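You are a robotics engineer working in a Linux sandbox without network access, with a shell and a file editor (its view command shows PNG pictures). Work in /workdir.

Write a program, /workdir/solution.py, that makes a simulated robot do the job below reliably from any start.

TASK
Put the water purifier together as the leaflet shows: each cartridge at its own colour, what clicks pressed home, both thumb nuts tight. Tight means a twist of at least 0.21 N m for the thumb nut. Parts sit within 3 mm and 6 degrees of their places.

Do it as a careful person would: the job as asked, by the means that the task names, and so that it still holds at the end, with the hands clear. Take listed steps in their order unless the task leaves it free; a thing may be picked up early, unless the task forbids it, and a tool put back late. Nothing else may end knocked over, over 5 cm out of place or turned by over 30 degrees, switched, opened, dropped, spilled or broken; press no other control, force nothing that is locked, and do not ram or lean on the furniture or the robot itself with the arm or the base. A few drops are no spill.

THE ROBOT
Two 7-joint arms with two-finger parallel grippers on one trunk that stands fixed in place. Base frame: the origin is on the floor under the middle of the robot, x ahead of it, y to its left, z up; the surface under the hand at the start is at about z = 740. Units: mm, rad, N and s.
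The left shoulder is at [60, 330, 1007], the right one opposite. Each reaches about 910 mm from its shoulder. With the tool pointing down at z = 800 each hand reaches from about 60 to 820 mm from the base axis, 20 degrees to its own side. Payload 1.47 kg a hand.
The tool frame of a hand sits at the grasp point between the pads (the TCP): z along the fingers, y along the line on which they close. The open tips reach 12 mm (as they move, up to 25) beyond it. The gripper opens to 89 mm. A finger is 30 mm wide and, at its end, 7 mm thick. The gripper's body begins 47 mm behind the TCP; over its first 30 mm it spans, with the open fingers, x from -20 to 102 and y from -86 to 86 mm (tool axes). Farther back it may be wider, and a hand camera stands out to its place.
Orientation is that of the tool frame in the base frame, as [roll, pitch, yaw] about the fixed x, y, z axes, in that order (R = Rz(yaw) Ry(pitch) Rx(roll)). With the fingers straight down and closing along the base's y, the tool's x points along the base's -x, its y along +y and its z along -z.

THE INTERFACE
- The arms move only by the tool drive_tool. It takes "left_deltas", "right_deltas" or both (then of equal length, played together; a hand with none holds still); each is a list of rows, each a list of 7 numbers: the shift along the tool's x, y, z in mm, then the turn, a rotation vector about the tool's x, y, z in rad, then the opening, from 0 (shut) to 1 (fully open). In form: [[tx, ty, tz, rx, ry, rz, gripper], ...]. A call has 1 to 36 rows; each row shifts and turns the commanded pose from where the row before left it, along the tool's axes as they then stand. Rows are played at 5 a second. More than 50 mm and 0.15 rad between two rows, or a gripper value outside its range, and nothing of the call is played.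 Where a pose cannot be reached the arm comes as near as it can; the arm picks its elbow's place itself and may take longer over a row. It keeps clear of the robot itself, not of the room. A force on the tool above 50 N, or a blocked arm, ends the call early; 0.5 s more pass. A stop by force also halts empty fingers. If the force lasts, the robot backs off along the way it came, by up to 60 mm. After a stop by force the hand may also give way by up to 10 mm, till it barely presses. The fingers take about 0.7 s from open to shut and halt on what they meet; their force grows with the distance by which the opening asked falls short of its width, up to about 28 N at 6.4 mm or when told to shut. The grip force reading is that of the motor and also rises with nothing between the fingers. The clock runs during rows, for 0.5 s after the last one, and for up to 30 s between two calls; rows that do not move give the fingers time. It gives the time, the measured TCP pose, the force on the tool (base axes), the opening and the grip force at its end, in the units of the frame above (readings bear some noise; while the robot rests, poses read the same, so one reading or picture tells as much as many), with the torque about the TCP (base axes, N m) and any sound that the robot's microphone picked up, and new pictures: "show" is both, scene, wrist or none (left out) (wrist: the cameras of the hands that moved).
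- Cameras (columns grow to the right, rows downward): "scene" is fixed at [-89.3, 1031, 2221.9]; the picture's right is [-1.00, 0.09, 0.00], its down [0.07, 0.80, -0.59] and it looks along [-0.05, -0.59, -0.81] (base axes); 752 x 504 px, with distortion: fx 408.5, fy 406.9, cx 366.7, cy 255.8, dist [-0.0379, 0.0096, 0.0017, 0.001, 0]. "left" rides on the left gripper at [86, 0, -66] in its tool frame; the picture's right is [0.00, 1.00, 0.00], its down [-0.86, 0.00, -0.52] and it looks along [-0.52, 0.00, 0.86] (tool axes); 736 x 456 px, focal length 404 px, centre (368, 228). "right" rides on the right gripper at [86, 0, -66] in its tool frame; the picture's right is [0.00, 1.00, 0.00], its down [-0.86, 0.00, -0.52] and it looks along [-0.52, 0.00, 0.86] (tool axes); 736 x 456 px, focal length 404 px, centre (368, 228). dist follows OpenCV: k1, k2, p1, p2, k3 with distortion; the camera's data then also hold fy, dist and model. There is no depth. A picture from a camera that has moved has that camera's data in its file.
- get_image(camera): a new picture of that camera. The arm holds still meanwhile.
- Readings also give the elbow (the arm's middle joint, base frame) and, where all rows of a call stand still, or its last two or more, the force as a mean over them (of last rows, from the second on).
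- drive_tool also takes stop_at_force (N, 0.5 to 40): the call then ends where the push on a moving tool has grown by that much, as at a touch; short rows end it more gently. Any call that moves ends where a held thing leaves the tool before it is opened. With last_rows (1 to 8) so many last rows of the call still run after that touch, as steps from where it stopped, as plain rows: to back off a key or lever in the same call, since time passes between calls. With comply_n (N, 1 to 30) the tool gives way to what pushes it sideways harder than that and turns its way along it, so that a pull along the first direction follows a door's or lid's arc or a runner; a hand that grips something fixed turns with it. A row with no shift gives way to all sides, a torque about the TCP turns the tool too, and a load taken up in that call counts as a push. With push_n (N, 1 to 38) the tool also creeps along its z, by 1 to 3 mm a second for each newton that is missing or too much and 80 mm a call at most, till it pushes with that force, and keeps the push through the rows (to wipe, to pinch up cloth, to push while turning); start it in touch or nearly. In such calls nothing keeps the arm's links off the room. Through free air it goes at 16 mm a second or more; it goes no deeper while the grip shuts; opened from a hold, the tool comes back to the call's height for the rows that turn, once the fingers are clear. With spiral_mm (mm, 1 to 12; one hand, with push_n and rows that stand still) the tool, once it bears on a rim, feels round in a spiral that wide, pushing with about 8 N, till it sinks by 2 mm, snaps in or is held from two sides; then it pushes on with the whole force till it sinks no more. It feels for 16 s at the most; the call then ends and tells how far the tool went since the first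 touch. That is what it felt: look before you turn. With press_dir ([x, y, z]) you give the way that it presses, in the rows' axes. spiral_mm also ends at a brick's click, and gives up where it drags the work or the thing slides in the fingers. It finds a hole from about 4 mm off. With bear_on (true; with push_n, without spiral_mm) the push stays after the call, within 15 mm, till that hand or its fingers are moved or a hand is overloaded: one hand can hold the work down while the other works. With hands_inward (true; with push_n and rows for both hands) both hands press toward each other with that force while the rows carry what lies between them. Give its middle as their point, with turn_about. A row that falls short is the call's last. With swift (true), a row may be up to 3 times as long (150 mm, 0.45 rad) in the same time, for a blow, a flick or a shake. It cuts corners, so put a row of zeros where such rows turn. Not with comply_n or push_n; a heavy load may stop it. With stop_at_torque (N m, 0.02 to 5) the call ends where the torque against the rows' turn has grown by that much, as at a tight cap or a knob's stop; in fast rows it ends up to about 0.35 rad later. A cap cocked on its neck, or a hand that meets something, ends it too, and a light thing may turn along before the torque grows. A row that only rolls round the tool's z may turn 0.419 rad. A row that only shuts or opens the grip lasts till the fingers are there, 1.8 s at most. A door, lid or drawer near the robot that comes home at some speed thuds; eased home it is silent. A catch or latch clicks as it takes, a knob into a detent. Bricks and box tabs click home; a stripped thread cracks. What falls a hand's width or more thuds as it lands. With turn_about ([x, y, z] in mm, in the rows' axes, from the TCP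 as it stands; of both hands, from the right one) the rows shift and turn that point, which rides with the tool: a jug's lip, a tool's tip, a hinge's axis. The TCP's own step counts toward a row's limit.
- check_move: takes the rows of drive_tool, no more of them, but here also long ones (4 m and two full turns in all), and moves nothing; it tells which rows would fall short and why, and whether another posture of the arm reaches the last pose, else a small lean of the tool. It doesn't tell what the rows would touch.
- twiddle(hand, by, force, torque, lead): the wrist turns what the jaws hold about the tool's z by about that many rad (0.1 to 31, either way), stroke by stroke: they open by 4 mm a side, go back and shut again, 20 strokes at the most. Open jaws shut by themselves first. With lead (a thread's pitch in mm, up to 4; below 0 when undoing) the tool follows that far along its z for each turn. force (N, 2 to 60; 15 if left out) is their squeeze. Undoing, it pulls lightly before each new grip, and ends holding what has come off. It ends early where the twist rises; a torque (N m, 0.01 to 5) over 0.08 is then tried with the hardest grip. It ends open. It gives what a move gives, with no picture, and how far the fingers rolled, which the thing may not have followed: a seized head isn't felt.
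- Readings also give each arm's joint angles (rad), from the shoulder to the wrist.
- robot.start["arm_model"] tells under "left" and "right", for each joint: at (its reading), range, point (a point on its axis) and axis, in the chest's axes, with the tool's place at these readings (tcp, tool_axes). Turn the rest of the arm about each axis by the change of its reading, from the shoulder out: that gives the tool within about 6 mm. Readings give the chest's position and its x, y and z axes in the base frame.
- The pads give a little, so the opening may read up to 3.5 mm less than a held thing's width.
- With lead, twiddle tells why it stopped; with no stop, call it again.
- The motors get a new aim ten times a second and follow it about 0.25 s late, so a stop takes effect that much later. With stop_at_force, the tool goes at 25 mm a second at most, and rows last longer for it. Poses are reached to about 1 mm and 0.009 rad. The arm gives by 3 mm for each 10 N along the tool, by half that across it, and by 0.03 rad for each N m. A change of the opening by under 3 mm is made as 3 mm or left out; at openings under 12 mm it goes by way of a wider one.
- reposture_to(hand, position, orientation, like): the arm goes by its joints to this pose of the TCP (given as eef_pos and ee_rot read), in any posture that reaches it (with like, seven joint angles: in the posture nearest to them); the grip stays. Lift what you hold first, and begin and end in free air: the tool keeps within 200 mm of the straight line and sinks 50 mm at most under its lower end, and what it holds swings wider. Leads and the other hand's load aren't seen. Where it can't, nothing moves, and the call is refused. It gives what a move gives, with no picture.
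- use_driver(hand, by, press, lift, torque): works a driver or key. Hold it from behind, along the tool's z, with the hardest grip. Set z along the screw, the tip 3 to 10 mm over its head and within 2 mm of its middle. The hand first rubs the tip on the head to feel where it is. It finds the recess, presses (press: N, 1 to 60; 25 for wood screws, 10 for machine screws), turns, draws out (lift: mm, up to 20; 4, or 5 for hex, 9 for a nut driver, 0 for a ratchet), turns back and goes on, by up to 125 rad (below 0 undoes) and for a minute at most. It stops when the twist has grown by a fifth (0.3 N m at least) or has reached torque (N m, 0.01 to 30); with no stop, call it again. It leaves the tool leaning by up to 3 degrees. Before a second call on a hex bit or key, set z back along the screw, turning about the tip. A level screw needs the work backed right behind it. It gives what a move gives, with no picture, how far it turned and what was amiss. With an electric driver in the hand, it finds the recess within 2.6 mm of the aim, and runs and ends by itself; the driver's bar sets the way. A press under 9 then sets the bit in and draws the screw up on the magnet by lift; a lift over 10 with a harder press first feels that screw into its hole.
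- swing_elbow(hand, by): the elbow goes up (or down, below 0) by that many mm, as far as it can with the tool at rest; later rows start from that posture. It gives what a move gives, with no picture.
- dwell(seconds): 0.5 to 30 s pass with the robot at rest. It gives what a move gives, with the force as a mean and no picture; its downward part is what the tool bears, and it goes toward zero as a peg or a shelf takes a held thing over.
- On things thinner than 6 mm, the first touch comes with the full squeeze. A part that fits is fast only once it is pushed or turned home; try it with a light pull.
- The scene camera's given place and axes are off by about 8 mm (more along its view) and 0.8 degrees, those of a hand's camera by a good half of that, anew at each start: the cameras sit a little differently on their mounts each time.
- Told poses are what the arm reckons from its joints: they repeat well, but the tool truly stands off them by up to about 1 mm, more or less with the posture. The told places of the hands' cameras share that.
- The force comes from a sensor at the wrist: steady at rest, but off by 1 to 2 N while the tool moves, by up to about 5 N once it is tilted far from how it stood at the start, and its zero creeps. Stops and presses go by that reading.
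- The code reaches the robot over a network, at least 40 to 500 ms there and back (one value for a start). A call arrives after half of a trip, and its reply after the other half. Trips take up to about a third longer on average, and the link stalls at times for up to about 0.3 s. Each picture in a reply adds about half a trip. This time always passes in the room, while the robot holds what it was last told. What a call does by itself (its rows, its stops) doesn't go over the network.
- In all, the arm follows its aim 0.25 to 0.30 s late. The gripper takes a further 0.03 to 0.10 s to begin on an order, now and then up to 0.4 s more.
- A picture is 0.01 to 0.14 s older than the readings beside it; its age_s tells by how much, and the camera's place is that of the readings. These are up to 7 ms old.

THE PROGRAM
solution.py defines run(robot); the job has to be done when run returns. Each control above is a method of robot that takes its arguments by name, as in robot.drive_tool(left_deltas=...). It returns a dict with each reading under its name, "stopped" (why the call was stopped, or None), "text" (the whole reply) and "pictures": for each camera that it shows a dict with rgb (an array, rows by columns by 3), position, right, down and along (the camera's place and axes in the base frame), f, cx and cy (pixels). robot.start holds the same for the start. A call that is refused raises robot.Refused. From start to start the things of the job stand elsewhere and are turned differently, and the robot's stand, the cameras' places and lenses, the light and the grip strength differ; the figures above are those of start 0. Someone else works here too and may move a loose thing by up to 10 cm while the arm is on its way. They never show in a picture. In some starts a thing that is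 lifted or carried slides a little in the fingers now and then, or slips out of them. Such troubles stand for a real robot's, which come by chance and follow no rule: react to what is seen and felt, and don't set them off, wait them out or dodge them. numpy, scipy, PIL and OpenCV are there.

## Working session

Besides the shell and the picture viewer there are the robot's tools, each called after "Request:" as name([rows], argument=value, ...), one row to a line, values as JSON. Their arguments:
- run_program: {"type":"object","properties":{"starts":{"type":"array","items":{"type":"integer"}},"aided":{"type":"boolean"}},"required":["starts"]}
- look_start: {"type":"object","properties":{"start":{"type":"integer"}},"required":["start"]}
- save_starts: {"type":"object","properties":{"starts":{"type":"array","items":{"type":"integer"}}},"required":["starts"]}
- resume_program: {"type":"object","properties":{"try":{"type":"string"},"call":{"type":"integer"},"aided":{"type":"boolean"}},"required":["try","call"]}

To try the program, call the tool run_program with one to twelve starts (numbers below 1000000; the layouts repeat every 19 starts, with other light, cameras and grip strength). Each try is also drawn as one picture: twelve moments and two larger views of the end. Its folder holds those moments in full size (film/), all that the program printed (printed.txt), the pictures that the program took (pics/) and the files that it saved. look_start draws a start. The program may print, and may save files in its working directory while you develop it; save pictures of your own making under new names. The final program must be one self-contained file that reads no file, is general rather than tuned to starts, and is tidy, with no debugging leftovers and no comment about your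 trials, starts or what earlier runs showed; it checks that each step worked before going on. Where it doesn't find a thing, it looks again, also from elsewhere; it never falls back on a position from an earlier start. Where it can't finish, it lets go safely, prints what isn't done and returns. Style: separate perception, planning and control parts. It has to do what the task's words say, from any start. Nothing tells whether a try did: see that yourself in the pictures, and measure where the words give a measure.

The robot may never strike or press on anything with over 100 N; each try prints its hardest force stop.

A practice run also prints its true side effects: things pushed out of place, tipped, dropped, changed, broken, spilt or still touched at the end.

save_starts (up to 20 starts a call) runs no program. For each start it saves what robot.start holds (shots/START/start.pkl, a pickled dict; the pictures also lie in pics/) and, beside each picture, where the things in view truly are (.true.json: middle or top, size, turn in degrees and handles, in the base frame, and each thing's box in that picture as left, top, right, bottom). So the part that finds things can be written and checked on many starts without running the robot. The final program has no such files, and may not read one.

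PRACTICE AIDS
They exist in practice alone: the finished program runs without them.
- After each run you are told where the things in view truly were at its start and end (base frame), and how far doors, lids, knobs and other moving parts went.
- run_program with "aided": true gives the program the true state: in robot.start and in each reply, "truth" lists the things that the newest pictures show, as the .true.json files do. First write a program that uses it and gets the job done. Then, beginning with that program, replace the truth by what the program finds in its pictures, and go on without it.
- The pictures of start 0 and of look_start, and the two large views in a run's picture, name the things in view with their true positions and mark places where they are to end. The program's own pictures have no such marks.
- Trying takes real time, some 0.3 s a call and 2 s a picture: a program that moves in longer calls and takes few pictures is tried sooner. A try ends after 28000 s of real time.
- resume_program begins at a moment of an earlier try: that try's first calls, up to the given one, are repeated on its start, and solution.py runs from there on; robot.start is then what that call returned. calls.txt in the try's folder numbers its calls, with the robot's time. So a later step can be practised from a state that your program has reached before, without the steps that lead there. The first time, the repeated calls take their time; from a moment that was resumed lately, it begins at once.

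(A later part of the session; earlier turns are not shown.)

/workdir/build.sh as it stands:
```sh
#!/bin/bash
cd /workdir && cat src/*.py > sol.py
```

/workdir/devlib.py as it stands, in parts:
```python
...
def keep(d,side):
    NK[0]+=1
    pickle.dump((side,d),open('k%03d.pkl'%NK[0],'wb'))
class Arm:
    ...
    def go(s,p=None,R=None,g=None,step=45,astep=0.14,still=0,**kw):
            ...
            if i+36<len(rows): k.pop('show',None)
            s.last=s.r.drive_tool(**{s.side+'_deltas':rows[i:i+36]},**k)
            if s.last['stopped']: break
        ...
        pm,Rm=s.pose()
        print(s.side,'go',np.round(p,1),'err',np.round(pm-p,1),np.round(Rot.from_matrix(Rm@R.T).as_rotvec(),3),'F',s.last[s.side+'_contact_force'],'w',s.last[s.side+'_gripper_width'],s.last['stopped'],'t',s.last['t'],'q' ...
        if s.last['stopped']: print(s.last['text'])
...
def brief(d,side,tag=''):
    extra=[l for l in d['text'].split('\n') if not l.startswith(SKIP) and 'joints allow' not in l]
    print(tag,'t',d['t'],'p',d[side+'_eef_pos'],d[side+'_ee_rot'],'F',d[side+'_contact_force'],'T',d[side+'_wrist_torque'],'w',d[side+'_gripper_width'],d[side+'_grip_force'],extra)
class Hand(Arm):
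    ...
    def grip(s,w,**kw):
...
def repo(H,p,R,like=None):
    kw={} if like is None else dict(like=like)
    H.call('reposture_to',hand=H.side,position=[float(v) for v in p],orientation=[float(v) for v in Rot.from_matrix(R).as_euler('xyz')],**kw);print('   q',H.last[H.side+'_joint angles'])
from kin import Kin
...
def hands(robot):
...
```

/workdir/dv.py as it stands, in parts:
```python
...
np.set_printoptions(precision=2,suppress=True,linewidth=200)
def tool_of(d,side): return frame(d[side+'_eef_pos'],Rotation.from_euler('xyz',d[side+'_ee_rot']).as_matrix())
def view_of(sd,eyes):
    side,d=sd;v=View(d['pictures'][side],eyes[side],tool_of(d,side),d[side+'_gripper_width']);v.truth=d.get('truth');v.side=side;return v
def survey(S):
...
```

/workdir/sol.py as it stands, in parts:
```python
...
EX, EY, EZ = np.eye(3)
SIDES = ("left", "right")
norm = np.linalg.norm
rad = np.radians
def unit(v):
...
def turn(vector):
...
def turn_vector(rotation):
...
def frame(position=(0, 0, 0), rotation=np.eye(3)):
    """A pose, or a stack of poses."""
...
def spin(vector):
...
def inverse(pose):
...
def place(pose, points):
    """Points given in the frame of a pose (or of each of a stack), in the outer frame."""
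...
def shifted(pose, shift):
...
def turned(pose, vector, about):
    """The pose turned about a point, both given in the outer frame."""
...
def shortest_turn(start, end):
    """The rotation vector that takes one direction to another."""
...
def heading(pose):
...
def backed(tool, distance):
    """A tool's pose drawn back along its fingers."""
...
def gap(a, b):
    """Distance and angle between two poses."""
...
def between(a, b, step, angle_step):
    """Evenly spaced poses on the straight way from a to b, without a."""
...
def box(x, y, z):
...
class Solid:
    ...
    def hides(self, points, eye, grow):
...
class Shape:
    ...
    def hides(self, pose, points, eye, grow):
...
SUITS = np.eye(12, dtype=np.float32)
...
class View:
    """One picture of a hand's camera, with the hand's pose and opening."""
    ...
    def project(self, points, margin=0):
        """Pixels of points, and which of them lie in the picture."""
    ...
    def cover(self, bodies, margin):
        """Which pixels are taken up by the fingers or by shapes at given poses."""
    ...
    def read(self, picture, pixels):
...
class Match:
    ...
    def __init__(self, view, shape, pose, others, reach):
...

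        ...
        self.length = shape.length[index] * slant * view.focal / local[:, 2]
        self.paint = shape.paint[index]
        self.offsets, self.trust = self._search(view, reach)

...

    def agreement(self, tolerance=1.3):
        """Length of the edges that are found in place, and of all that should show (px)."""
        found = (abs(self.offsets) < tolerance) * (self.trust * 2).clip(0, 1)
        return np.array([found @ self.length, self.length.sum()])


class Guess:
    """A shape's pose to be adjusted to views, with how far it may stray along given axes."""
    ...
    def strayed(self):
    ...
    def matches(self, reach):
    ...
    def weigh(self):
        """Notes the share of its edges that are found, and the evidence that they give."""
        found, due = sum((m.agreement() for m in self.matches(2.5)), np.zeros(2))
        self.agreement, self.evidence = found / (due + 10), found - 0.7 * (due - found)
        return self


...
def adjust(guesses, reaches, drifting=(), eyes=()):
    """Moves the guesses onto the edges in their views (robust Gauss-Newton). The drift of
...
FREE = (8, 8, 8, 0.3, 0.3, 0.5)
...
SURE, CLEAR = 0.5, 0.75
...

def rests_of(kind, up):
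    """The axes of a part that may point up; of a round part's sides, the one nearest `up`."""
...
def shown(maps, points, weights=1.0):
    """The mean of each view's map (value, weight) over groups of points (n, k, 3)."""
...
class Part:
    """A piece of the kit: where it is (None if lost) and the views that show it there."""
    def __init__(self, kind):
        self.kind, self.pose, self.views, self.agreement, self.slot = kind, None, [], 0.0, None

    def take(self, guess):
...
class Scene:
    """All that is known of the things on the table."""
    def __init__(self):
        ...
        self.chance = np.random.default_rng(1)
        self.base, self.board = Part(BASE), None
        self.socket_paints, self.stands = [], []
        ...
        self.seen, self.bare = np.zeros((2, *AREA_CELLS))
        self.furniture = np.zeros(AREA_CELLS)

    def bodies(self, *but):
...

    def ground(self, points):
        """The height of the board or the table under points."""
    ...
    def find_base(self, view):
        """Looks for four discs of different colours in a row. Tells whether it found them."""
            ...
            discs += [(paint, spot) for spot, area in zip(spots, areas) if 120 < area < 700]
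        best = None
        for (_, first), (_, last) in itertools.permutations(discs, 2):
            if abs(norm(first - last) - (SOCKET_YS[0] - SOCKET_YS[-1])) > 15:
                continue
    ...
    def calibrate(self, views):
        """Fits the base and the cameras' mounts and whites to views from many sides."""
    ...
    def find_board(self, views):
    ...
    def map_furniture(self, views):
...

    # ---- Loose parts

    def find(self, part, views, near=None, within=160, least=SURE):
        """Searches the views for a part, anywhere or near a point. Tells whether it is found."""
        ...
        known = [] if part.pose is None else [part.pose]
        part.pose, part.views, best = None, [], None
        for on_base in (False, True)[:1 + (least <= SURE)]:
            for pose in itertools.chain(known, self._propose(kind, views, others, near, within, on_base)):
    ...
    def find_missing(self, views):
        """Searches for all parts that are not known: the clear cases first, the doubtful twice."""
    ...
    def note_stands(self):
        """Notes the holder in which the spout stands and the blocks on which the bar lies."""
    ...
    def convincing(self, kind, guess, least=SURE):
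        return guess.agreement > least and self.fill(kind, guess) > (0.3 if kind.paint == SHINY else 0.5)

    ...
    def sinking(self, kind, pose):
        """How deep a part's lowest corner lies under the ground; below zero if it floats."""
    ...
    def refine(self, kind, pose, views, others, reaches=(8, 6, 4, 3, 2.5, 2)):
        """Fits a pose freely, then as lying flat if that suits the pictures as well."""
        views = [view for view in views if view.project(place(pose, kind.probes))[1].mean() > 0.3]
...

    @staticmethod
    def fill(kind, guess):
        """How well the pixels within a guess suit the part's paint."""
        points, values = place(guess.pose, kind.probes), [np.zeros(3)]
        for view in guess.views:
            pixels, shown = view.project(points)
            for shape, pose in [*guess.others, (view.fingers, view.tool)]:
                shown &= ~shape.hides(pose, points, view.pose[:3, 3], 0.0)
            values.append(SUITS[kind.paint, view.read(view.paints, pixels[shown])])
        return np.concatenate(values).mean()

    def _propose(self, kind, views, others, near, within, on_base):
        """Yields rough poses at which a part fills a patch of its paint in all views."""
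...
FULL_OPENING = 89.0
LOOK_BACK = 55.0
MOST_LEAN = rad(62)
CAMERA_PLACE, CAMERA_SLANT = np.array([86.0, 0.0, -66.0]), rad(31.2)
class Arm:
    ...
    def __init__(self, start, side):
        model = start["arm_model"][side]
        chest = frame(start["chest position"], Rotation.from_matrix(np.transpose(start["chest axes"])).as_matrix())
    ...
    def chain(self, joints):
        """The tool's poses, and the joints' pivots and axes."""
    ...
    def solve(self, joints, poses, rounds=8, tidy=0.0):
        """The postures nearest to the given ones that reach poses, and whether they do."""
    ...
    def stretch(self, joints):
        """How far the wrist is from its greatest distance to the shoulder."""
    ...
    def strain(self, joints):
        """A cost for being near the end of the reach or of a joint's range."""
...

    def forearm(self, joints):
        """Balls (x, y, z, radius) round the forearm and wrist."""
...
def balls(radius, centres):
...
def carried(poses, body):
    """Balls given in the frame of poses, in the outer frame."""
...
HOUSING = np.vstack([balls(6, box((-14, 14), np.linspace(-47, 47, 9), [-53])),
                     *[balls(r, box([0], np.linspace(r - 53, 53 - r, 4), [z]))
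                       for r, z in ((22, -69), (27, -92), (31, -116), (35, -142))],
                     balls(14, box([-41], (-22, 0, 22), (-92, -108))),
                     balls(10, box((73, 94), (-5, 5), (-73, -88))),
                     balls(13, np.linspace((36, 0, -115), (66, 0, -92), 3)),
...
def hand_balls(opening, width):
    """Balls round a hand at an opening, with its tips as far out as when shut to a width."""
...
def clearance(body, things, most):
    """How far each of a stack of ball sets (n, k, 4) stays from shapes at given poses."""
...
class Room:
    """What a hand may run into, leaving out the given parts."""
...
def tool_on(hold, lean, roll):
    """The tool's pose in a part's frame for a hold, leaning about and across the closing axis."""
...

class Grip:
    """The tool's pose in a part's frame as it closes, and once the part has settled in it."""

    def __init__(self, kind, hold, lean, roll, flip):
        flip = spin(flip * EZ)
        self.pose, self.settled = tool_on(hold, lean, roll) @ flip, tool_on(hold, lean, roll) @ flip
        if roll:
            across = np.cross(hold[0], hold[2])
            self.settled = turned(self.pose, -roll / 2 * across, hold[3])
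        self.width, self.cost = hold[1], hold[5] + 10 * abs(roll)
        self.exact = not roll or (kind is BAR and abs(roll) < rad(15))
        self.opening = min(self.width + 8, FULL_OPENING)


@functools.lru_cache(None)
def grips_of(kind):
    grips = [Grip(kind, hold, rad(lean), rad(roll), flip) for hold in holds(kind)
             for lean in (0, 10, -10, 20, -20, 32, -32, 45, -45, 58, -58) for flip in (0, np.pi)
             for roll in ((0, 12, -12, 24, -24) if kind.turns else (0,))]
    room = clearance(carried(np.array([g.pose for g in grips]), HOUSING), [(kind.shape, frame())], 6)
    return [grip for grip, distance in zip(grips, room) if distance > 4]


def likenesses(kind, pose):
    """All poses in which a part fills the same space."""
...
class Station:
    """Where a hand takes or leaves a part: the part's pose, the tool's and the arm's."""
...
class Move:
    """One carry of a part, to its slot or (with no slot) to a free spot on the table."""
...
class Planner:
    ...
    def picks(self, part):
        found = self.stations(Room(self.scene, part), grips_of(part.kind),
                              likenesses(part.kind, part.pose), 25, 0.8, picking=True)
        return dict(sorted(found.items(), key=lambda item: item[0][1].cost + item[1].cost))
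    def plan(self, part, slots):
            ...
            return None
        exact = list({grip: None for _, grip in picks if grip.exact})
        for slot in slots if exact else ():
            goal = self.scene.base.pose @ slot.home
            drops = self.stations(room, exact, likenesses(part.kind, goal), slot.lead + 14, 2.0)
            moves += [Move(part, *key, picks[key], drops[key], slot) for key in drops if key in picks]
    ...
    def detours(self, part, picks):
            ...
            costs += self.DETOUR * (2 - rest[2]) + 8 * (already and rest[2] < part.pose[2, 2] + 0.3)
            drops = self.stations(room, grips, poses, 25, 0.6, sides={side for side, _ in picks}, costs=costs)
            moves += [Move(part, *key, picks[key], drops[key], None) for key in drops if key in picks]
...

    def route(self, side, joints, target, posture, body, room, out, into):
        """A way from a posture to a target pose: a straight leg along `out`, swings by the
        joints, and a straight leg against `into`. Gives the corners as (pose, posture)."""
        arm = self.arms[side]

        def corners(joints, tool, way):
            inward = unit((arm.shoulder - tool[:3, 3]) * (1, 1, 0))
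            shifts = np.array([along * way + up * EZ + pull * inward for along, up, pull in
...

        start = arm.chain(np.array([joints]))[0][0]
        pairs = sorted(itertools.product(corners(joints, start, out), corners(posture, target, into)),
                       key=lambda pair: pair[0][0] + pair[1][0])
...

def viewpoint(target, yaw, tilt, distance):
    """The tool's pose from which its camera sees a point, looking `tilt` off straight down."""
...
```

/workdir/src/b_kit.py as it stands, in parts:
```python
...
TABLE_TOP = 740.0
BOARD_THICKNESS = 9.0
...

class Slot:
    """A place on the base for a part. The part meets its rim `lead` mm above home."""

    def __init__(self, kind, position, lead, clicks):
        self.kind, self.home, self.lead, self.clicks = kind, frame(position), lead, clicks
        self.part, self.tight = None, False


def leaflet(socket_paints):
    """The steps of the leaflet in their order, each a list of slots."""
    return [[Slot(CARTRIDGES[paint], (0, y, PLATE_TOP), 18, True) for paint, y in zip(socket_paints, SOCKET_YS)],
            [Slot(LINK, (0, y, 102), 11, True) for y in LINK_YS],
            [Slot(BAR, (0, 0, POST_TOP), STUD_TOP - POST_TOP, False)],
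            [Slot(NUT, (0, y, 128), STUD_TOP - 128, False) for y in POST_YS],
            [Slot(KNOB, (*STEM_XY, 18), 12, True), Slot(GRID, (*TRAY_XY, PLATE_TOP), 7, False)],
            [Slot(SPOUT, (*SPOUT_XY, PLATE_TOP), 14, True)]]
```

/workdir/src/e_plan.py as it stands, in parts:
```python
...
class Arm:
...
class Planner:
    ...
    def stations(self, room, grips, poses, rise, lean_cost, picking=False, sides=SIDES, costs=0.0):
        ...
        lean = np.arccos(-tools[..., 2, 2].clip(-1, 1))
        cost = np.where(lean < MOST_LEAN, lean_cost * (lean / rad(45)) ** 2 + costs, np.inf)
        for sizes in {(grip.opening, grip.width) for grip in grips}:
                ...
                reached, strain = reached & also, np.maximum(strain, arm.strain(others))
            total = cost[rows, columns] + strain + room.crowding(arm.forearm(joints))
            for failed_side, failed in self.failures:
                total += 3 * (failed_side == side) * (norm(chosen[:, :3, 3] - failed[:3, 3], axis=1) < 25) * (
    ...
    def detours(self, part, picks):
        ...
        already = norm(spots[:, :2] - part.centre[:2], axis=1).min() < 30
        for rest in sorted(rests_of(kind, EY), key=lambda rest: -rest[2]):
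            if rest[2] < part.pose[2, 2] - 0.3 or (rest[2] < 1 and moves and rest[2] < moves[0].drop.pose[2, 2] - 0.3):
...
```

```bash
cd /workdir && python - <<'E'
s=open('/workdir/src/e_plan.py').read()
s=s.replace("rests_of(kind, EY)","rests_of(kind, -EY)")
s=s.replace("lean_cost * (lean / rad(45)) ** 2 + costs","lean_cost * ((lean / rad(45)) ** 2 + (lean / rad(52)) ** 6) + costs")
s=s.replace('''            total = cost[rows, columns] + strain + room.crowding(arm.forearm(joints))
''','''            across = (-np.sign(arm.shoulder[1]) * chosen[:, 1, 3] - 100).clip(0) / 60
            total = cost[rows, columns] + strain + across ** 2 + room.crowding(arm.forearm(joints))
''')
open('/workdir/src/e_plan.py','w').write(s)
E
./build.sh; export OMP_NUM_THREADS=1; (python p1.py 19 20 21 22 23 24 25 26 27 28 > o1.txt 2>&1 &) ; python p1.py 29 30 31 32 33 34 35 36 37 > o2.txt 2>&1; sleep 20; cat o1.txt o2.txt | awk '/START|NO PLAN|Error|line/ {print; next} /cost/ {for(i=1;i<=NF;i++) if($i=="cost"){split($(i+1),a,"+"); if (a[1]+a[2]+a[3]>2.5) print}}'
```

```text
START 19 [644.67 -85.84]
  blue cartr l goal  cost 0.0+1.1+2.9 lean 45^ 45v up 1.0  t4.5
  green cart l stage cost 0.7+0.4+6.2 lean 32v 58^ up 1.0 [380.  -60.  739.8] t4.0
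  red cartri l stage cost 0.0+0.0+8.0 lean 0- 0- up 0.0 [430.4 -60.  763.1] t3.2
  red cartri l stage cost 0.0+1.1+4.9 lean 45v 45^ up 1.0 [380.  -60.  739.8] t0.8
  thumb nut  r goal  cost 0.0+3.6+0.2 lean 10^ 10^ up 1.0  t0.9
START 20 [645.06 -34.75]
  blue cartr l goal  cost 0.0+1.1+2.8 lean 45^ 45v up 1.0  t1.6
  green cart l goal  cost 0.0+2.9+1.2 lean 58^ 32v up 1.0  t1.2
  thumb nut  l goal  cost 0.0+0.4+3.0 lean 32v 32v up 1.0  t0.9
START 21 [645.13 -85.74]
  blue cartr l goal  cost 0.0+1.1+2.9 lean 45v 45^ up 1.0  t2.4
  green cart l goal  cost 0.0+3.1+1.1 lean 58^ 32v up 1.0  t2.1
  red cartri l stage cost 0.0+1.1+4.9 lean 45^ 45v up 1.0 [400.    20.   739.57] t1.3
  yellow car l stage cost 2.0+0.6+6.2 lean 35v 58^ up 1.0 [400.    20.   739.57] t0.3
  link       r stage cost 3.9+1.8+4.0 lean 14^ 12^ up 1.0 [380.   -60.   739.57] t3.1
  thumb nut  l stage cost 0.0+0.1+4.3 lean 14^ 32v up 1.0 [380.   -60.   739.57] t1.8
START 22 [644.97 -35.17]
  green cart l goal  cost 0.0+1.1+2.8 lean 45^ 45v up 1.0  t0.8
  blue cartr l stage cost 2.7+0.8+8.2 lean 35^ 58v up 1.0 [360.   -80.   746.93] t0.3
  yellow car l stage cost 2.7+11.4+6.2 lean 35v 58^ up 1.0 [400.   -20.   739.93] t0.1
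START 23 [694.18 -35.92]
  yellow car l goal  cost 2.0+1.3+2.8 lean 47^ 45v up 1.0  t2.6
  green cart l stage cost 0.0+1.4+6.2 lean 32^ 58v up 1.0 [420.   -20.   739.36] t2.0
  red cartri l stage cost 0.0+1.1+4.9 lean 45v 45^ up 1.0 [360.   -60.   739.36] t0.9
  bar        r goal  cost 2.1+3.5+1.2 lean 34^ 32^ up 1.0  t0.2
  thumb nut  l goal  cost 0.0+0.4+3.6 lean 14v 32^ up 1.0  t2.1
START 24 [645.04 -85.28]
  blue cartr l goal  cost 0.0+1.1+2.9 lean 45^ 45v up 1.0  t1.7
  red cartri l stage cost 0.0+0.4+6.2 lean 32v 58^ up 1.0 [380.    60.   739.83] t1.2
  green cart l stage cost 2.0+1.1+6.2 lean 35v 58^ up 1.0 [380.    60.   739.83] t0.3
START 25 [645.23  64.5 ]
  red cartri l stage cost 2.0+0.6+6.2 lean 35v 58^ up 1.0 [400.    20.   739.91] t0.5
START 26 [645.26 -85.02]
  green cart l goal  cost 0.0+1.1+4.1 lean 45^ 45v up 1.0  t1.2
  red cartri l stage cost 2.0+0.6+6.2 lean 35^ 58v up 1.0 [400.   -20.   740.25] t0.4
  NO PLAN ['blue cartridge']
  thumb nut  l stage cost 0.0+0.0+4.0 lean 10v 10v up 1.0 [400.    20.   740.25] t2.6
START 27 [694.73  15.33]
  blue cartr l goal  cost 0.0+1.1+2.8 lean 45v 45^ up 1.0  t1.1
  yellow car l goal  cost 0.0+1.3+2.8 lean 45^ 45v up 1.0  t1.3
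  green cart l stage cost 0.0+1.1+4.9 lean 45^ 45v up 1.0 [440.     0.   739.96] t1.0
  link       r stage cost 0.0+0.0+4.0 lean 0- 0- up 1.0 [440.     0.   739.96] t2.9
  bar        l stage cost 7.2+3.3+4.0 lean 23- 12- up 1.0 [380.   -40.   739.96] t0.3
  bar        l goal  cost 3.0+0.2+0.4 lean 20^ 20^ up 1.0  t0.2
START 28 [644.75  14.24]
  blue cartr l stage cost 2.0+1.7+6.2 lean 32^ 58v up 1.0 [380.   -60.   739.16] t0.2
  bar        l goal  cost 2.1+0.2+0.2 lean 16^ 12^ up 1.0  t0.2
START 29 [644.71  14.77]
  green cart l goal  cost 0.0+3.5+1.1 lean 58^ 32v up 1.0  t3.7
  blue cartr l goal  cost 0.7+1.1+4.1 lean 45^ 45v up 1.0  t2.5
  red cartri l stage cost 0.7+0.0+8.0 lean 0- 0- up 0.0 [450.4   20.   763.52] t2.0
  red cartri l stage cost 0.0+1.1+4.9 lean 45v 45^ up 1.0 [400.    20.   740.22] t0.8
  bar        l goal  cost 2.1+0.3+0.2 lean 15^ 12^ up 1.0  t0.3
START 30 [644.68 -35.47]
  blue cartr l goal  cost 0.0+3.8+1.1 lean 58^ 32v up 1.0  t1.1
  green cart l stage cost 2.7+0.6+6.2 lean 35v 58^ up 1.0 [400.    20.   740.13] t0.2
  link       r goal  cost 1.8+0.7+1.2 lean 20v 20v up 1.0  t0.3
  thumb nut  l goal  cost 0.0+0.4+3.1 lean 32v 32v up 1.0  t1.0
START 31 [644.59  14.62]
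  green cart l goal  cost 0.0+1.1+2.8 lean 45^ 45v up 1.0  t1.6
  red cartri l goal  cost 0.7+1.8+2.8 lean 45^ 45v up 1.0  t1.2
  blue cartr l stage cost 2.0+1.3+8.2 lean 32v 58^ up 1.0 [400.   -20.   746.38] t0.2
  bar        l goal  cost 2.1+0.2+0.2 lean 15^ 12^ up 1.0  t0.2
START 32 [645.26 114.24]
  green cart l goal  cost 0.0+1.1+2.8 lean 45^ 45v up 1.0  t1.7
  blue cartr l goal  cost 0.7+2.4+4.1 lean 45^ 45v up 1.0  t1.3
  yellow car l stage cost 2.0+2.1+4.9 lean 47^ 45v up 1.0 [340.   160.   739.95] t0.6
  red cartri l stage cost 2.7+3.3+6.2 lean 35v 58^ up 1.0 [380.   100.   739.95] t0.2
  link       r goal  cost 0.0+0.4+2.9 lean 32^ 32^ up 1.0  t0.4
  bar        l goal  cost 2.1+0.2+0.2 lean 10^ 12^ up 1.0  t0.2
  knob       r goal  cost 0.0+0.0+3.6 lean 10^ 10^ up 1.0  t1.3
START 33 [695.38  14.85]
  green cart l stage cost 0.0+0.4+6.2 lean 32^ 58v up 1.0 [440.     0.   740.14] t2.8
  red cartri l stage cost 0.0+0.2+8.0 lean 10^ 10^ up 0.0 [490.4    0.   763.44] t2.6
  red cartri l goal  cost 0.0+1.1+2.8 lean 45^ 45v up 1.0  t0.7
  yellow car l stage cost 4.0+7.9+8.2 lean 35v 58^ up 1.0 [440.     0.   747.14] t0.3
  blue cartr l stage cost 2.0+3.5+8.2 lean 32v 58^ up 1.0 [440.     0.   747.14] t0.2
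  link       r stage cost 2.1+0.5+4.1 lean 25v 21v up 1.0 [380.    40.   740.14] t2.9
  bar        l goal  cost 2.1+5.4+2.9 lean 46^ 45^ up 1.0  t0.2
START 34 [694.78 114.88]
  green cart l goal  cost 0.0+1.1+2.8 lean 45^ 45v up 1.0  t1.0
  blue cartr l goal  cost 0.0+4.7+1.1 lean 58^ 32v up 1.0  t1.4
  yellow car l stage cost 0.0+1.1+4.9 lean 45v 45^ up 1.0 [360.    80.   739.79] t1.0
  link       r stage cost 4.2+0.4+4.2 lean 31^ 23^ up 1.0 [440.    80.   739.79] t2.9
  bar        l goal  cost 2.1+1.6+0.2 lean 16^ 12^ up 1.0  t0.2
  knob       r stage cost 0.0+0.0+4.0 lean 0- 0- up 1.0 [380.    40.   739.79] t2.7
START 35 [645.01  14.8 ]
  red cartri l goal  cost 2.0+4.1+1.1 lean 59^ 32v up 1.0  t0.8
  yellow car l stage cost 2.0+2.1+4.9 lean 47v 45^ up 1.0 [380.   -60.   740.01] t0.7
  blue cartr l stage cost 2.7+1.7+8.2 lean 32^ 58v up 1.0 [380.   -60.   747.01] t0.2
  bar        l goal  cost 2.1+0.3+0.2 lean 15^ 12^ up 1.0  t0.2
START 36 [644.92 -85.77]
  green cart l goal  cost 0.0+3.3+1.1 lean 58^ 32v up 1.0  t2.1
  red cartri l stage cost 0.7+1.4+4.9 lean 45^ 45v up 1.0 [400.    20.   739.75] t1.1
  yellow car l stage cost 2.0+0.6+6.2 lean 35^ 58v up 1.0 [380.   -60.   739.75] t0.2
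  thumb nut  r goal  cost 0.0+3.0+0.6 lean 17^ 20v up 1.0  t0.4
START 37 [644.48  14.51]
  blue cartr l goal  cost 0.0+3.0+1.1 lean 58^ 32v up 1.0  t1.9
  yellow car l stage cost 0.0+0.4+6.2 lean 32v 58^ up 1.0 [400.    20.   739.23] t1.2
  red cartri l stage cost 0.7+1.7+6.2 lean 36v 58^ up 1.0 [400.    20.   739.23] t0.5
  bar        l goal  cost 2.1+0.2+0.2 lean 15^ 12^ up 1.0  t0.2
```

```bash
cd /workdir && python - <<'E'
s=open('src/c_sight.py').read()
s=s.replace('''        self.paint = shape.paint[index]
''','''        self.paint, self.tolerance = shape.paint[index], (0.6 * view.focal / local[:, 2]).clip(1.3, 2.5)
''')
s=s.replace('''    def agreement(self, tolerance=1.3):''','''    def agreement(self):''').replace("(abs(self.offsets) < tolerance)","(abs(self.offsets) < self.tolerance)")
s=s.replace("for m in self.matches(2.5)), np.zeros(2))","for m in self.matches(3)), np.zeros(2))")
s=s.replace('''        self.agreement, self.evidence = found / (due + 10), found - 0.7 * (due - found)
''','''        self.agreement, self.evidence, self.due = found / (due + 10), found - 0.7 * (due - found), due
''')
open('src/c_sight.py','w').write(s)

s=open('src/d_scene.py').read()
s=s.replace('''        self.kind, self.pose, self.views, self.agreement, self.slot = kind, None, [], 0.0, None
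''','''        self.kind, self.pose, self.views, self.agreement = kind, None, [], 0.0
        self.slot, self.last_seen = None, None

    def lose(self):
        if self.pose is not None:
            self.last_seen = self.centre
        if self.slot is not None:
            self.slot.part, self.slot.tight = None, False
        self.pose, self.views, self.slot = None, [], None
''')
s=s.replace('''        part.pose, part.views, best = None, [], None
''','''        best = None
        part.lose()
''')
s=s.replace('''    # ---- Loose parts
''','''    # ---- Close looks at things whose place is roughly known

    def track(self, part, view, slack, jolts=(), axes=np.eye(3)):
        """The part fitted to one view. Where that fails, it is tried from jolted poses too."""
        kind, others, best = part.kind, self.bodies(part), None
        for jolt in (np.zeros(6), *jolts):
            guess = Guess(kind.shape, part.pose, [view], others, slack, axes)
            guess.pose = shifted(turned(part.pose, axes @ jolt[3:], part.centre), axes @ jolt[:3])
            adjust([guess], (14, 10, 7, 5, 3.5, 3, 2.5))
            best = guess if guess.weigh().evidence > (best.evidence if best else -np.inf) else best
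            if best.agreement > CLEAR:
                break
        return best

    def confirm(self, part, view):
        """Refines where a part lies, or finds it nearby. Tells whether it still lay there."""
        guess, before = self.track(part, view, (2, 2, 0.6, 0.02, 0.02, 0.05)), part.pose
        if self.convincing(part.kind, guess) and moved(part.kind, before, guess.pose) < 5:
            part.take(guess)
            return True
        self.find(part, [view], part.centre)
        return False

    def track_held(self, part, view):
        """Refines how a part sits between the fingers. Tells whether it could be made out."""
        jolts = [np.array([x, 0, z, 0, angle, 0]) for x, z, angle in
                 ((0, 7, 0), (0, -7, 0), (7, 0, 0), (-7, 0, 0), (0, 0, 0.2), (0, 0, -0.2),
                  (0, 14, 0), (0, 0, 0.4), (0, 0, -0.4))]
        guess = self.track(part, view, (2, 0.6, 1.5, 0.02, 0.06, 0.02), jolts, view.tool[:3, :3])
        if self.convincing(part.kind, guess, 0.4):
            part.take(guess)
            return True
        return False

    def track_base(self, view):
        """Refines the base's pose, and that of all that is fitted to it."""
        jolts = [np.array([x, y, 0, 0, 0, 0]) for x in (-8, 8) for y in (-8, 8)]
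        guess = self.track(self.base, view, (2, 2, 0.5, 0.002, 0.002, 0.01), jolts)
        if guess.agreement > SURE:
            self.move_base(guess.pose)
        return guess.agreement > SURE or guess.due < 150

    def move_base(self, pose):
        for part in self.parts:
            if part.slot is not None:
                part.pose = pose @ inverse(self.base.pose) @ part.pose
        self.base.pose = pose

    def refind_base(self, views):
        """Searches the views for a base that has been pushed. Tells whether it is found."""
        fitted = [part for part in self.parts if part.slot is not None]
        others, pose = self.bodies(self.base, *fitted), self.base.pose
        maps = {view: np.dstack([SUITS[WHITE, view.paints], np.ones(view.paints.shape, np.float32)])
                * ~view.cover(others, 1)[..., None] for view in views}
        inner = box(np.linspace(-112, 39, 7), np.linspace(-149, 149, 13), [PLATE_TOP])
        outer = np.vstack([box((-126, 53), np.linspace(-150, 150, 13), [0]),
                           box(np.linspace(-115, 42, 7), (-163, 163), [0])])
        poses = pose[None]
        for spread_mm in (50, 20, 10, 5, 3, 1.5):
            jolt = self.chance.normal(0, spread_mm, (600, 3))
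            poses = poses[np.arange(600) % len(poses)] @ frame(jolt * (1, 1, 0), turn(jolt * EZ / 250))
            poses = poses[np.argsort(shown(maps, place(poses, outer)) - shown(maps, place(poses, inner)))[:15]]
        for candidate in poses[:5]:
            self.move_base(candidate)
            guess = Guess(BASE.shape, candidate, views, self.bodies(self.base), (20, 20, 0.5, 0.002, 0.002, 0.2))
            adjust([guess], (14, 10, 7, 5, 3, 2))
            if guess.weigh().agreement > 0.65:
                self.move_base(guess.pose)
                return True
        self.move_base(pose)
        return False

    def audit(self, views, *but):
        """Searches anew for the parts whose places the views show to be empty."""
        for part in self.parts:
            if part.pose is not None and part not in but and part.kind.paint != SHINY:
                guess = Guess(part.kind.shape, part.pose, views, self.bodies(part), FREE)
                suits = self.suits(part.kind, guess)
                if len(suits) > 24 and suits.mean() < 0.4 and guess.weigh().agreement < 0.3:
                    self.find(part, views, part.centre)

    # ---- Loose parts
''')
a=s.index("    @staticmethod\n    def fill");b=s.index("    def _propose")
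s=s[:a]+'''    @staticmethod
    def suits(kind, guess):
        """How well the pixels within a guess suit the part's paint."""
        points, values = place(guess.pose, kind.probes), [np.zeros(3)]
        for view in guess.views:
            pixels, open_to_view = view.project(points)
            for shape, pose in [*guess.others, (view.fingers, view.tool)]:
                open_to_view &= ~shape.hides(pose, points, view.pose[:3, 3], 0.0)
            values.append(SUITS[kind.paint, view.read(view.paints, pixels[open_to_view])])
        return np.concatenate(values)

'''+s[b:]
s=s.replace("guess.agreement > least and self.fill(kind, guess) >","guess.agreement > least and self.suits(kind, guess).mean() >")
s=s.replace('''def rests_of(''','''def moved(kind, first, second):
    """How far the farthest point of a part goes between two poses."""
    points = kind.skin if kind.turns else kind.skin * EZ
    return norm(place(first, points) - place(second, points), axis=1).max()


def rests_of(''')
s=s.replace("if norm(place(level, kind.probes)","if norm(place(level, kind.probes)")
open('src/d_scene.py','w').write(s)

s=open('src/e_plan.py').read()
a=s.index("class Grip:");b=s.index("def likenesses")
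s=s[:a]+'''class Grip:
    """The tool's pose in a part's frame as it closes, and once the part has settled in it.
    An exact grip holds the part surely enough to fit it."""

    def __init__(self, pose, settled, width, cost=0.0, exact=True):
        self.pose, self.settled, self.width, self.cost, self.exact = pose, settled, width, cost, exact
        self.opening = min(width + 8, FULL_OPENING)


@functools.lru_cache(None)
def grips_of(kind):
    grips = []
    rolls = rad([0, 10, -10, 17, -17, 24, -24] if kind.turns else [0])
    for hold, lean, roll, flip in itertools.product(
            holds(kind), rad([0, 10, -10, 20, -20, 32, -32, 45, -45, 58, -58]), rolls, (0, np.pi)):
        closing, width, down, point, _, cost = hold
        pose = tool_on(hold, lean, roll) @ spin(flip * EZ)
        settled = turned(pose, -roll / 2 * np.cross(closing, down), point)
        grips.append(Grip(pose, settled, width, cost + 10 * abs(roll), not roll or kind is BAR))
    room = clearance(carried(np.array([g.pose for g in grips]), HOUSING), [(kind.shape, frame())], 6)
    return [grip for grip, distance in zip(grips, room) if distance > 4]


'''+s[b:]
a=s.index("def viewpoint(")
s=s[:a].rstrip()+'''

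    def opening(self, move):
        """The widest opening, up to a point, with which the fingers come down as freely."""
        tools = np.array([move.pick.tool, backed(move.pick.tool, 25), backed(move.pick.tool, LOOK_BACK)])
        room, width = Room(self.scene, move.part), move.grip.width
        openings = [min(width + more, FULL_OPENING) for more in (8, 13, 18)]
        costs = [room.crowding(carried(tools, hand_balls(opening, width))).max() for opening in openings]
        return max(opening for opening, cost in zip(openings, costs) if cost <= costs[0] + 0.2)

    def best_posture(self, tools, opening, sides=SIDES):
        """Of the given poses in free air, the easiest: side, pose and posture. None if none."""
        room, best = Room(self.scene), (np.inf, None)
        free = room.free(carried(tools, hand_balls(opening, opening)), 30) > 12
        for side in sides:
            arm = self.arms[side]
            joints, reached = arm.posture(tools)
            cost = np.where(reached & free, arm.strain(joints) + arm.across(tools, -50), np.inf)
            if cost.min() < best[0]:
                best = cost.min(), (side, tools[cost.argmin()], joints[cost.argmin()])
        return best[1]

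    def twisting(self, post):
        """Side, pose and posture for turning a nut, with the wrist wound back all the way.
        The tool leans a little only where it could not reach otherwise."""
        for lean in rad([0, 1.5, 3, 4.5, 6, 8]):
            for side, arm in sorted(self.arms.items(), key=lambda item: norm(item[1].shoulder - post)):
                outward = unit((post - arm.shoulder) * (1, 1, 0))
                tool = frame(post, turn(lean * np.cross(outward, EZ)) @ np.c_[outward, np.cross(-EZ, outward), -EZ])
                tool = backed(tool, finger_tip(29))
                joints, reached = arm.posture(np.array([backed(tool, TWIST_BACK), tool]))
                if reached.all() and arm.stretch(joints).min() > 5:
                    return side, tool, joints[0]
        return None


def viewpoint(target, yaw, tilt, distance):
    """The tool's pose from which its camera sees a point, looking `tilt` off straight down."""
    rotation = turn(yaw * EZ) @ turn((np.pi + CAMERA_SLANT - tilt) * EY)
    camera = rotation @ CAMERA_PLACE
    return frame(target - camera - distance * rotation @ turn(-CAMERA_SLANT * EY) @ EZ, rotation)
'''
s=s.replace('''            across = (-np.sign(arm.shoulder[1]) * chosen[:, 1, 3] - 100).clip(0) / 60
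            total = cost[rows, columns] + strain + across ** 2 + room''','''            total = cost[rows, columns] + strain + arm.across(chosen) + room''')
s=s.replace('''    def forearm(''','''    def across(self, tools, free=100):
        """A cost for working on the other arm's side."""
        return ((-np.sign(self.shoulder[1]) * tools[:, 1, 3] - free).clip(0) / 60) ** 2

    def forearm(''')
s=s.replace("LOOK_BACK = 55.0\n","LOOK_BACK, TWIST_BACK, LIFT, HOVER = 50.0, 30.0, 25.0, 14.0\n")
s=s.replace("part.pose), 25, 0.8, picking","part.pose), LIFT, 0.8, picking").replace("slot.lead + 14","slot.lead + HOVER").replace("grips, poses, 25, 0.6","grips, poses, LIFT, 0.6")
open('src/e_plan.py','w').write(s)
E
cat > src/f_control.py <<'E'


# ======================================================================================
# Control
# ======================================================================================

class Mishap(Exception):
    """A step did not go as planned. The job can go on from a fresh look."""


class Rig:
    """The robot and its newest readings."""

    def __init__(self, robot):
        self.robot, self.reply = robot, robot.start

    def call(self, name, **arguments):
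        try:
            self.reply = getattr(self.robot, name)(**arguments)
        except self.robot.Refused as refusal:
            raise Mishap(f"the robot refused a move: {refusal}") from refusal
        stop = self.reply["stopped"] or ""
        if any(word in stop for word in ("left the tool", "limit", "blocked")):
            raise Mishap(stop)
        return bool(stop)

    def heard_click(self):
        return any(word in line for line in self.reply["text"].splitlines() if "heard" in line
                   for word in ("snap", "click"))


class Hand:
    """One arm with its gripper and camera."""

    def __init__(self, rig, side, eye):
        self.rig, self.side, self.eye = rig, side, eye
        self.asked, self.parked = FULL_OPENING, False
        self.part, self.part_in_tool, self.part_width = None, None, None

    def reading(self, name):
        return np.array(self.rig.reply[f"{self.side}_{name}"], float)

    @property
    def pose(self):
        return frame(self.reading("eef_pos"), Rotation.from_euler("xyz", self.reading("ee_rot")).as_matrix())

    @property
    def joints(self):
        return self.reading("joint angles")

    @property
    def width(self):
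        return float(self.reading("gripper_width"))

    def play(self, steps, **options):
        """Plays steps (shift and turn in the tool's axes). Tells whether a stop ended them."""
        rows = [[*map(float, step), self.asked / FULL_OPENING] for step in steps]
        self.parked = False
        return any(self.rig.call("drive_tool", **{self.side + "_deltas": rows[k:k + 36]}, **options)
                   for k in range(0, len(rows), 36))

    def glide(self, target, step=30.0, **options):
        """Goes straight to a pose. Tells whether a stop ended the move."""
        poses = np.concatenate([self.pose[None], between(self.pose, target, step, 0.12)])
        steps = inverse(poses[:-1]) @ poses[1:]
        return self.play(np.c_[steps[:, :3, 3], turn_vector(steps[:, :3, :3])], **options)

    def swing(self, target, posture):
        """Goes by the joints to a pose in free air."""
        self.parked = False
        self.rig.call("reposture_to", hand=self.side, position=target[:3, 3].tolist(), like=posture.tolist(),
                      orientation=Rotation.from_matrix(target[:3, :3]).as_euler("xyz").tolist())
        self.expect(target)

    def expect(self, target):
        distance, angle = gap(self.pose, target)
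        if distance > 6 or angle > 0.08:
            raise Mishap(f"the {self.side} hand fell short by {distance:.0f} mm")

    def open(self, width):
        if abs(width - self.asked) > 2:
            self.asked = min(width, FULL_OPENING)
            self.play(np.zeros((1, 6)))

    def shut(self):
        self.asked = 0.0
        self.play(np.zeros((1, 6)))

    def holds(self, width):
        return -5 < self.width - width < 4

    def look(self):
        parked = self.parked
        self.play(np.zeros((1, 6)), show="wrist")
        self.parked = parked
        return View(self.rig.reply["pictures"][self.side], self.eye, self.pose, self.width)

    def ease(self):
        """Rises till the tool no longer presses down."""
        for _ in range(4):
            force = self.reading("contact_force")[2]
            if force < 7:
                return
            self.glide(shifted(self.pose, 0.3 * force * EZ))

    def body(self):
        """Balls round the hand and what it holds."""
        width = float(round(self.width))
        if self.part is None:
            return hand_balls(width, width)
        return np.vstack([hand_balls(width, width), balls(1, place(self.part_in_tool, self.part.kind.skin))])


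# Where each camera looks at first: offset from the base (ahead, outward), yaw, tilt, distance.
FIRST_LOOKS = ((630, 60), (630, 220), (480, 100), (700, 150))
BASE_LOOKS = ((-36, 0, -80, -15, 300), (-36, 30, 90, 35, 300))
TABLE_LOOKS = ((40, 290, 0, -5, 360), (-180, 250, 0, 5, 360), (-20, 330, -70, 25, 330))
PARKING = (280, 450, 1080)


class Job:
    """Puts the kit together, step by step."""

    def __init__(self, robot):
        self.rig, self.scene = Rig(robot), Scene()
        self.planner = Planner(self.scene, robot.start)
        self.hands = {side: Hand(self.rig, side, self.scene.eyes[side]) for side in SIDES}
        self.steps = []

    # ---- Getting about

    def park(self, hand):
        if not hand.parked:
            target = frame(np.multiply(PARKING, (1, sign_of(hand.side), 1)), turn(np.pi * EX))
            self.go(hand, target, self.planner.arms[hand.side].posture(target[None])[0][0])
            hand.parked = True

    def travel(self, hand, target, posture):
        """Takes a hand through free air to a pose, with the other one out of the way."""
        for other in self.hands.values():
            if other is not hand:
                self.park(other)
        self.go(hand, target, posture)

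    def go(self, hand, target, posture):
        if self.scene.board is None:
            hand.swing(target, posture)
            return
        room = Room(self.scene, hand.part)
        way = self.planner.route(hand.side, hand.joints, target, posture, hand.body(), room, hand.part is not None)
        if way is None:
            raise Mishap(f"no free way for the {hand.side} hand")
        if gap(hand.pose, way[0][0])[0] > 8:
            hand.glide(way[0][0])
        for corner in way[1:]:
            hand.swing(*corner)
        if max(np.divide(gap(hand.pose, target), (2, 0.02))) > 1:
            hand.glide(target, 20)
        hand.expect(target)

    def look_at(self, point, yaws, tilt, distance=300):
        """A view of a point from one of the given yaws, or None if no hand gets there."""
        tools = np.array([viewpoint(point, rad(yaw), rad(tilt), distance) for yaw in yaws])
        found = self.planner.best_posture(tools, FULL_OPENING)
        if found is None:
            return None
        hand = self.hands[found[0]]
        self.travel(hand, *found[1:])
        hand.open(FULL_OPENING)
        return hand.look()

    def looks_round(self, point):
        """Yields the growing list of views of a point from several sides."""
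        views = []
        for yaws, tilt in (((180, 150, 210), 0), ((90, 110, 130), 25), ((270, 250, 230), 25), ((180, 160, 200), -20)):
            view = self.look_at(point, yaws, tilt)
            if view is not None:
                views.append(view)
                yield views

    # ---- Finding things

    def survey_view(self, hand, point, yaw, tilt, distance):
        tool = viewpoint(point, np.pi + sign_of(hand.side) * rad(yaw), rad(tilt), distance)
        postures, reached = self.planner.arms[hand.side].posture(tool[None])
        if not reached[0]:
            return []
        self.travel(hand, tool, postures[0])
        hand.open(FULL_OPENING)
        return [hand.look()]

    def survey_side(self, hand, looks):
        views = []
        for ahead, outward, *direction in looks:
            offset = (ahead, sign_of(hand.side) * outward, 0)
            views += self.survey_view(hand, self.scene.base.pose[:3, 3] + offset, *direction)
        return views

    def survey(self):
        """Finds the base, calibrates the cameras on it, and finds the parts and the furniture."""
        scene, views = self.scene, []
        for (x, y), hand in itertools.product(FIRST_LOOKS, self.hands.values()):
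            views = self.survey_view(hand, np.array([x, sign_of(hand.side) * y, TABLE_TOP + BOARD_THICKNESS]), 0, 0, 390)
            if views and scene.find_base(views[0]):
                break
        else:
            raise Mishap("the base is not to be seen")
        other, = set(self.hands.values()) - {hand}
        views += self.survey_side(hand, BASE_LOOKS + TABLE_LOOKS)
        views += self.survey_side(other, ((-15, 60, 0, 0, 390), *BASE_LOOKS, *TABLE_LOOKS))
        if not scene.calibrate(views):
            raise Mishap("the views of the base do not agree")
        scene.find_board(views)
        scene.map_furniture(views)
        scene.find_missing(views)
        scene.note_stands()
        self.steps = leaflet(scene.socket_paints)

    def search(self, part):
        """Looks for a part near where it was last seen, then all over the table."""
        scene = self.scene
        if part.last_seen is not None:
            near = np.array([*part.last_seen[:2], TABLE_TOP + 20])
            for views in self.looks_round(near):
                if len(views) > 1:
                    scene.audit(views, part)
                    if scene.find(part, views, near, 220):
                        return
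        for hand in self.hands.values():
            views = self.survey_side(hand, TABLE_LOOKS + BASE_LOOKS)
            scene.audit(views, part)
            if scene.find(part, views):
                return
        for x, y in itertools.product((380, 560, 780), (150, -150, 420, -420)):
            views = list(itertools.islice(self.looks_round(np.array([x, y, TABLE_TOP])), 2))
            if views and scene.find(part, views[-1]):
                return
        raise Mishap(f"the {part.kind.name} is not to be seen")

    def search_base(self):
        for views in self.looks_round(place(self.scene.base.pose, BASE.middle)):
            if len(views) > 1 and self.scene.refind_base(views):
                self.scene.base_doubtful = False
                return
        raise Mishap("the base is not to be seen")

    # ---- Handling

    def grasp(self, move):
        """Closes a hand on a part. Tells whether it did; it doesn't if the part has been moved."""
        scene, hand, part = self.scene, self.hands[move.side], move.part
        self.planner.failures.append((move.side, move.pick.tool))
        start = backed(move.pick.tool, LOOK_BACK)
        opening = self.planner.opening(move)
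        if opening < hand.asked:
            hand.open(opening)
        self.travel(hand, start, self.planner.arms[move.side].solve(move.pick.joints[None], start)[0][0])
        hand.open(opening)
        view, tool_in_part = hand.look(), inverse(part.pose) @ move.pick.tool
        scene.audit([view], part)
        if not scene.confirm(part, view):
            self.planner.failures.pop()
            return False
        tool = part.pose @ tool_in_part
        if gap(backed(tool, LOOK_BACK), hand.pose)[0] > 2:
            hand.glide(backed(tool, LOOK_BACK - 5))
        if hand.glide(tool, 4, stop_at_force=6) and gap(hand.pose, tool)[0] > 3:
            raise Mishap(f"a finger met something on its way to the {part.kind.name}")
        hand.shut()
        if not hand.holds(move.grip.width):
            raise Mishap(f"the fingers did not close on the {part.kind.name}")
        centred = inverse(hand.pose) @ part.pose @ tool_in_part
        hand.part, hand.part_width = part, move.grip.width
        hand.part_in_tool = frame(centred[:3, 3] * (1, 0, 1)) @ inverse(move.grip.settled)
        self.planner.failures.pop()
        return True

    def look_in_hand(self, hand):
        """Finds how the part sits in the hand now, and gives the view."""
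        view = hand.look()
        hand.part.pose = view.tool @ hand.part_in_tool
        if not hand.holds(hand.part_width) or not self.scene.track_held(hand.part, view):
            raise Mishap(f"the {hand.part.kind.name} is not in the hand as it should be")
        hand.part_in_tool = inverse(view.tool) @ hand.part.pose
        return view

    def carry(self, hand, pose, rise, posture):
        """Brings the part in a hand to `rise` mm over a pose."""
        target = shifted(pose @ inverse(hand.part_in_tool), rise * EZ)
        postures, reached = self.planner.arms[hand.side].solve(posture[None], target, 12)
        if not reached[0]:
            raise Mishap(f"the {hand.part.kind.name} can't be brought there as it is held")
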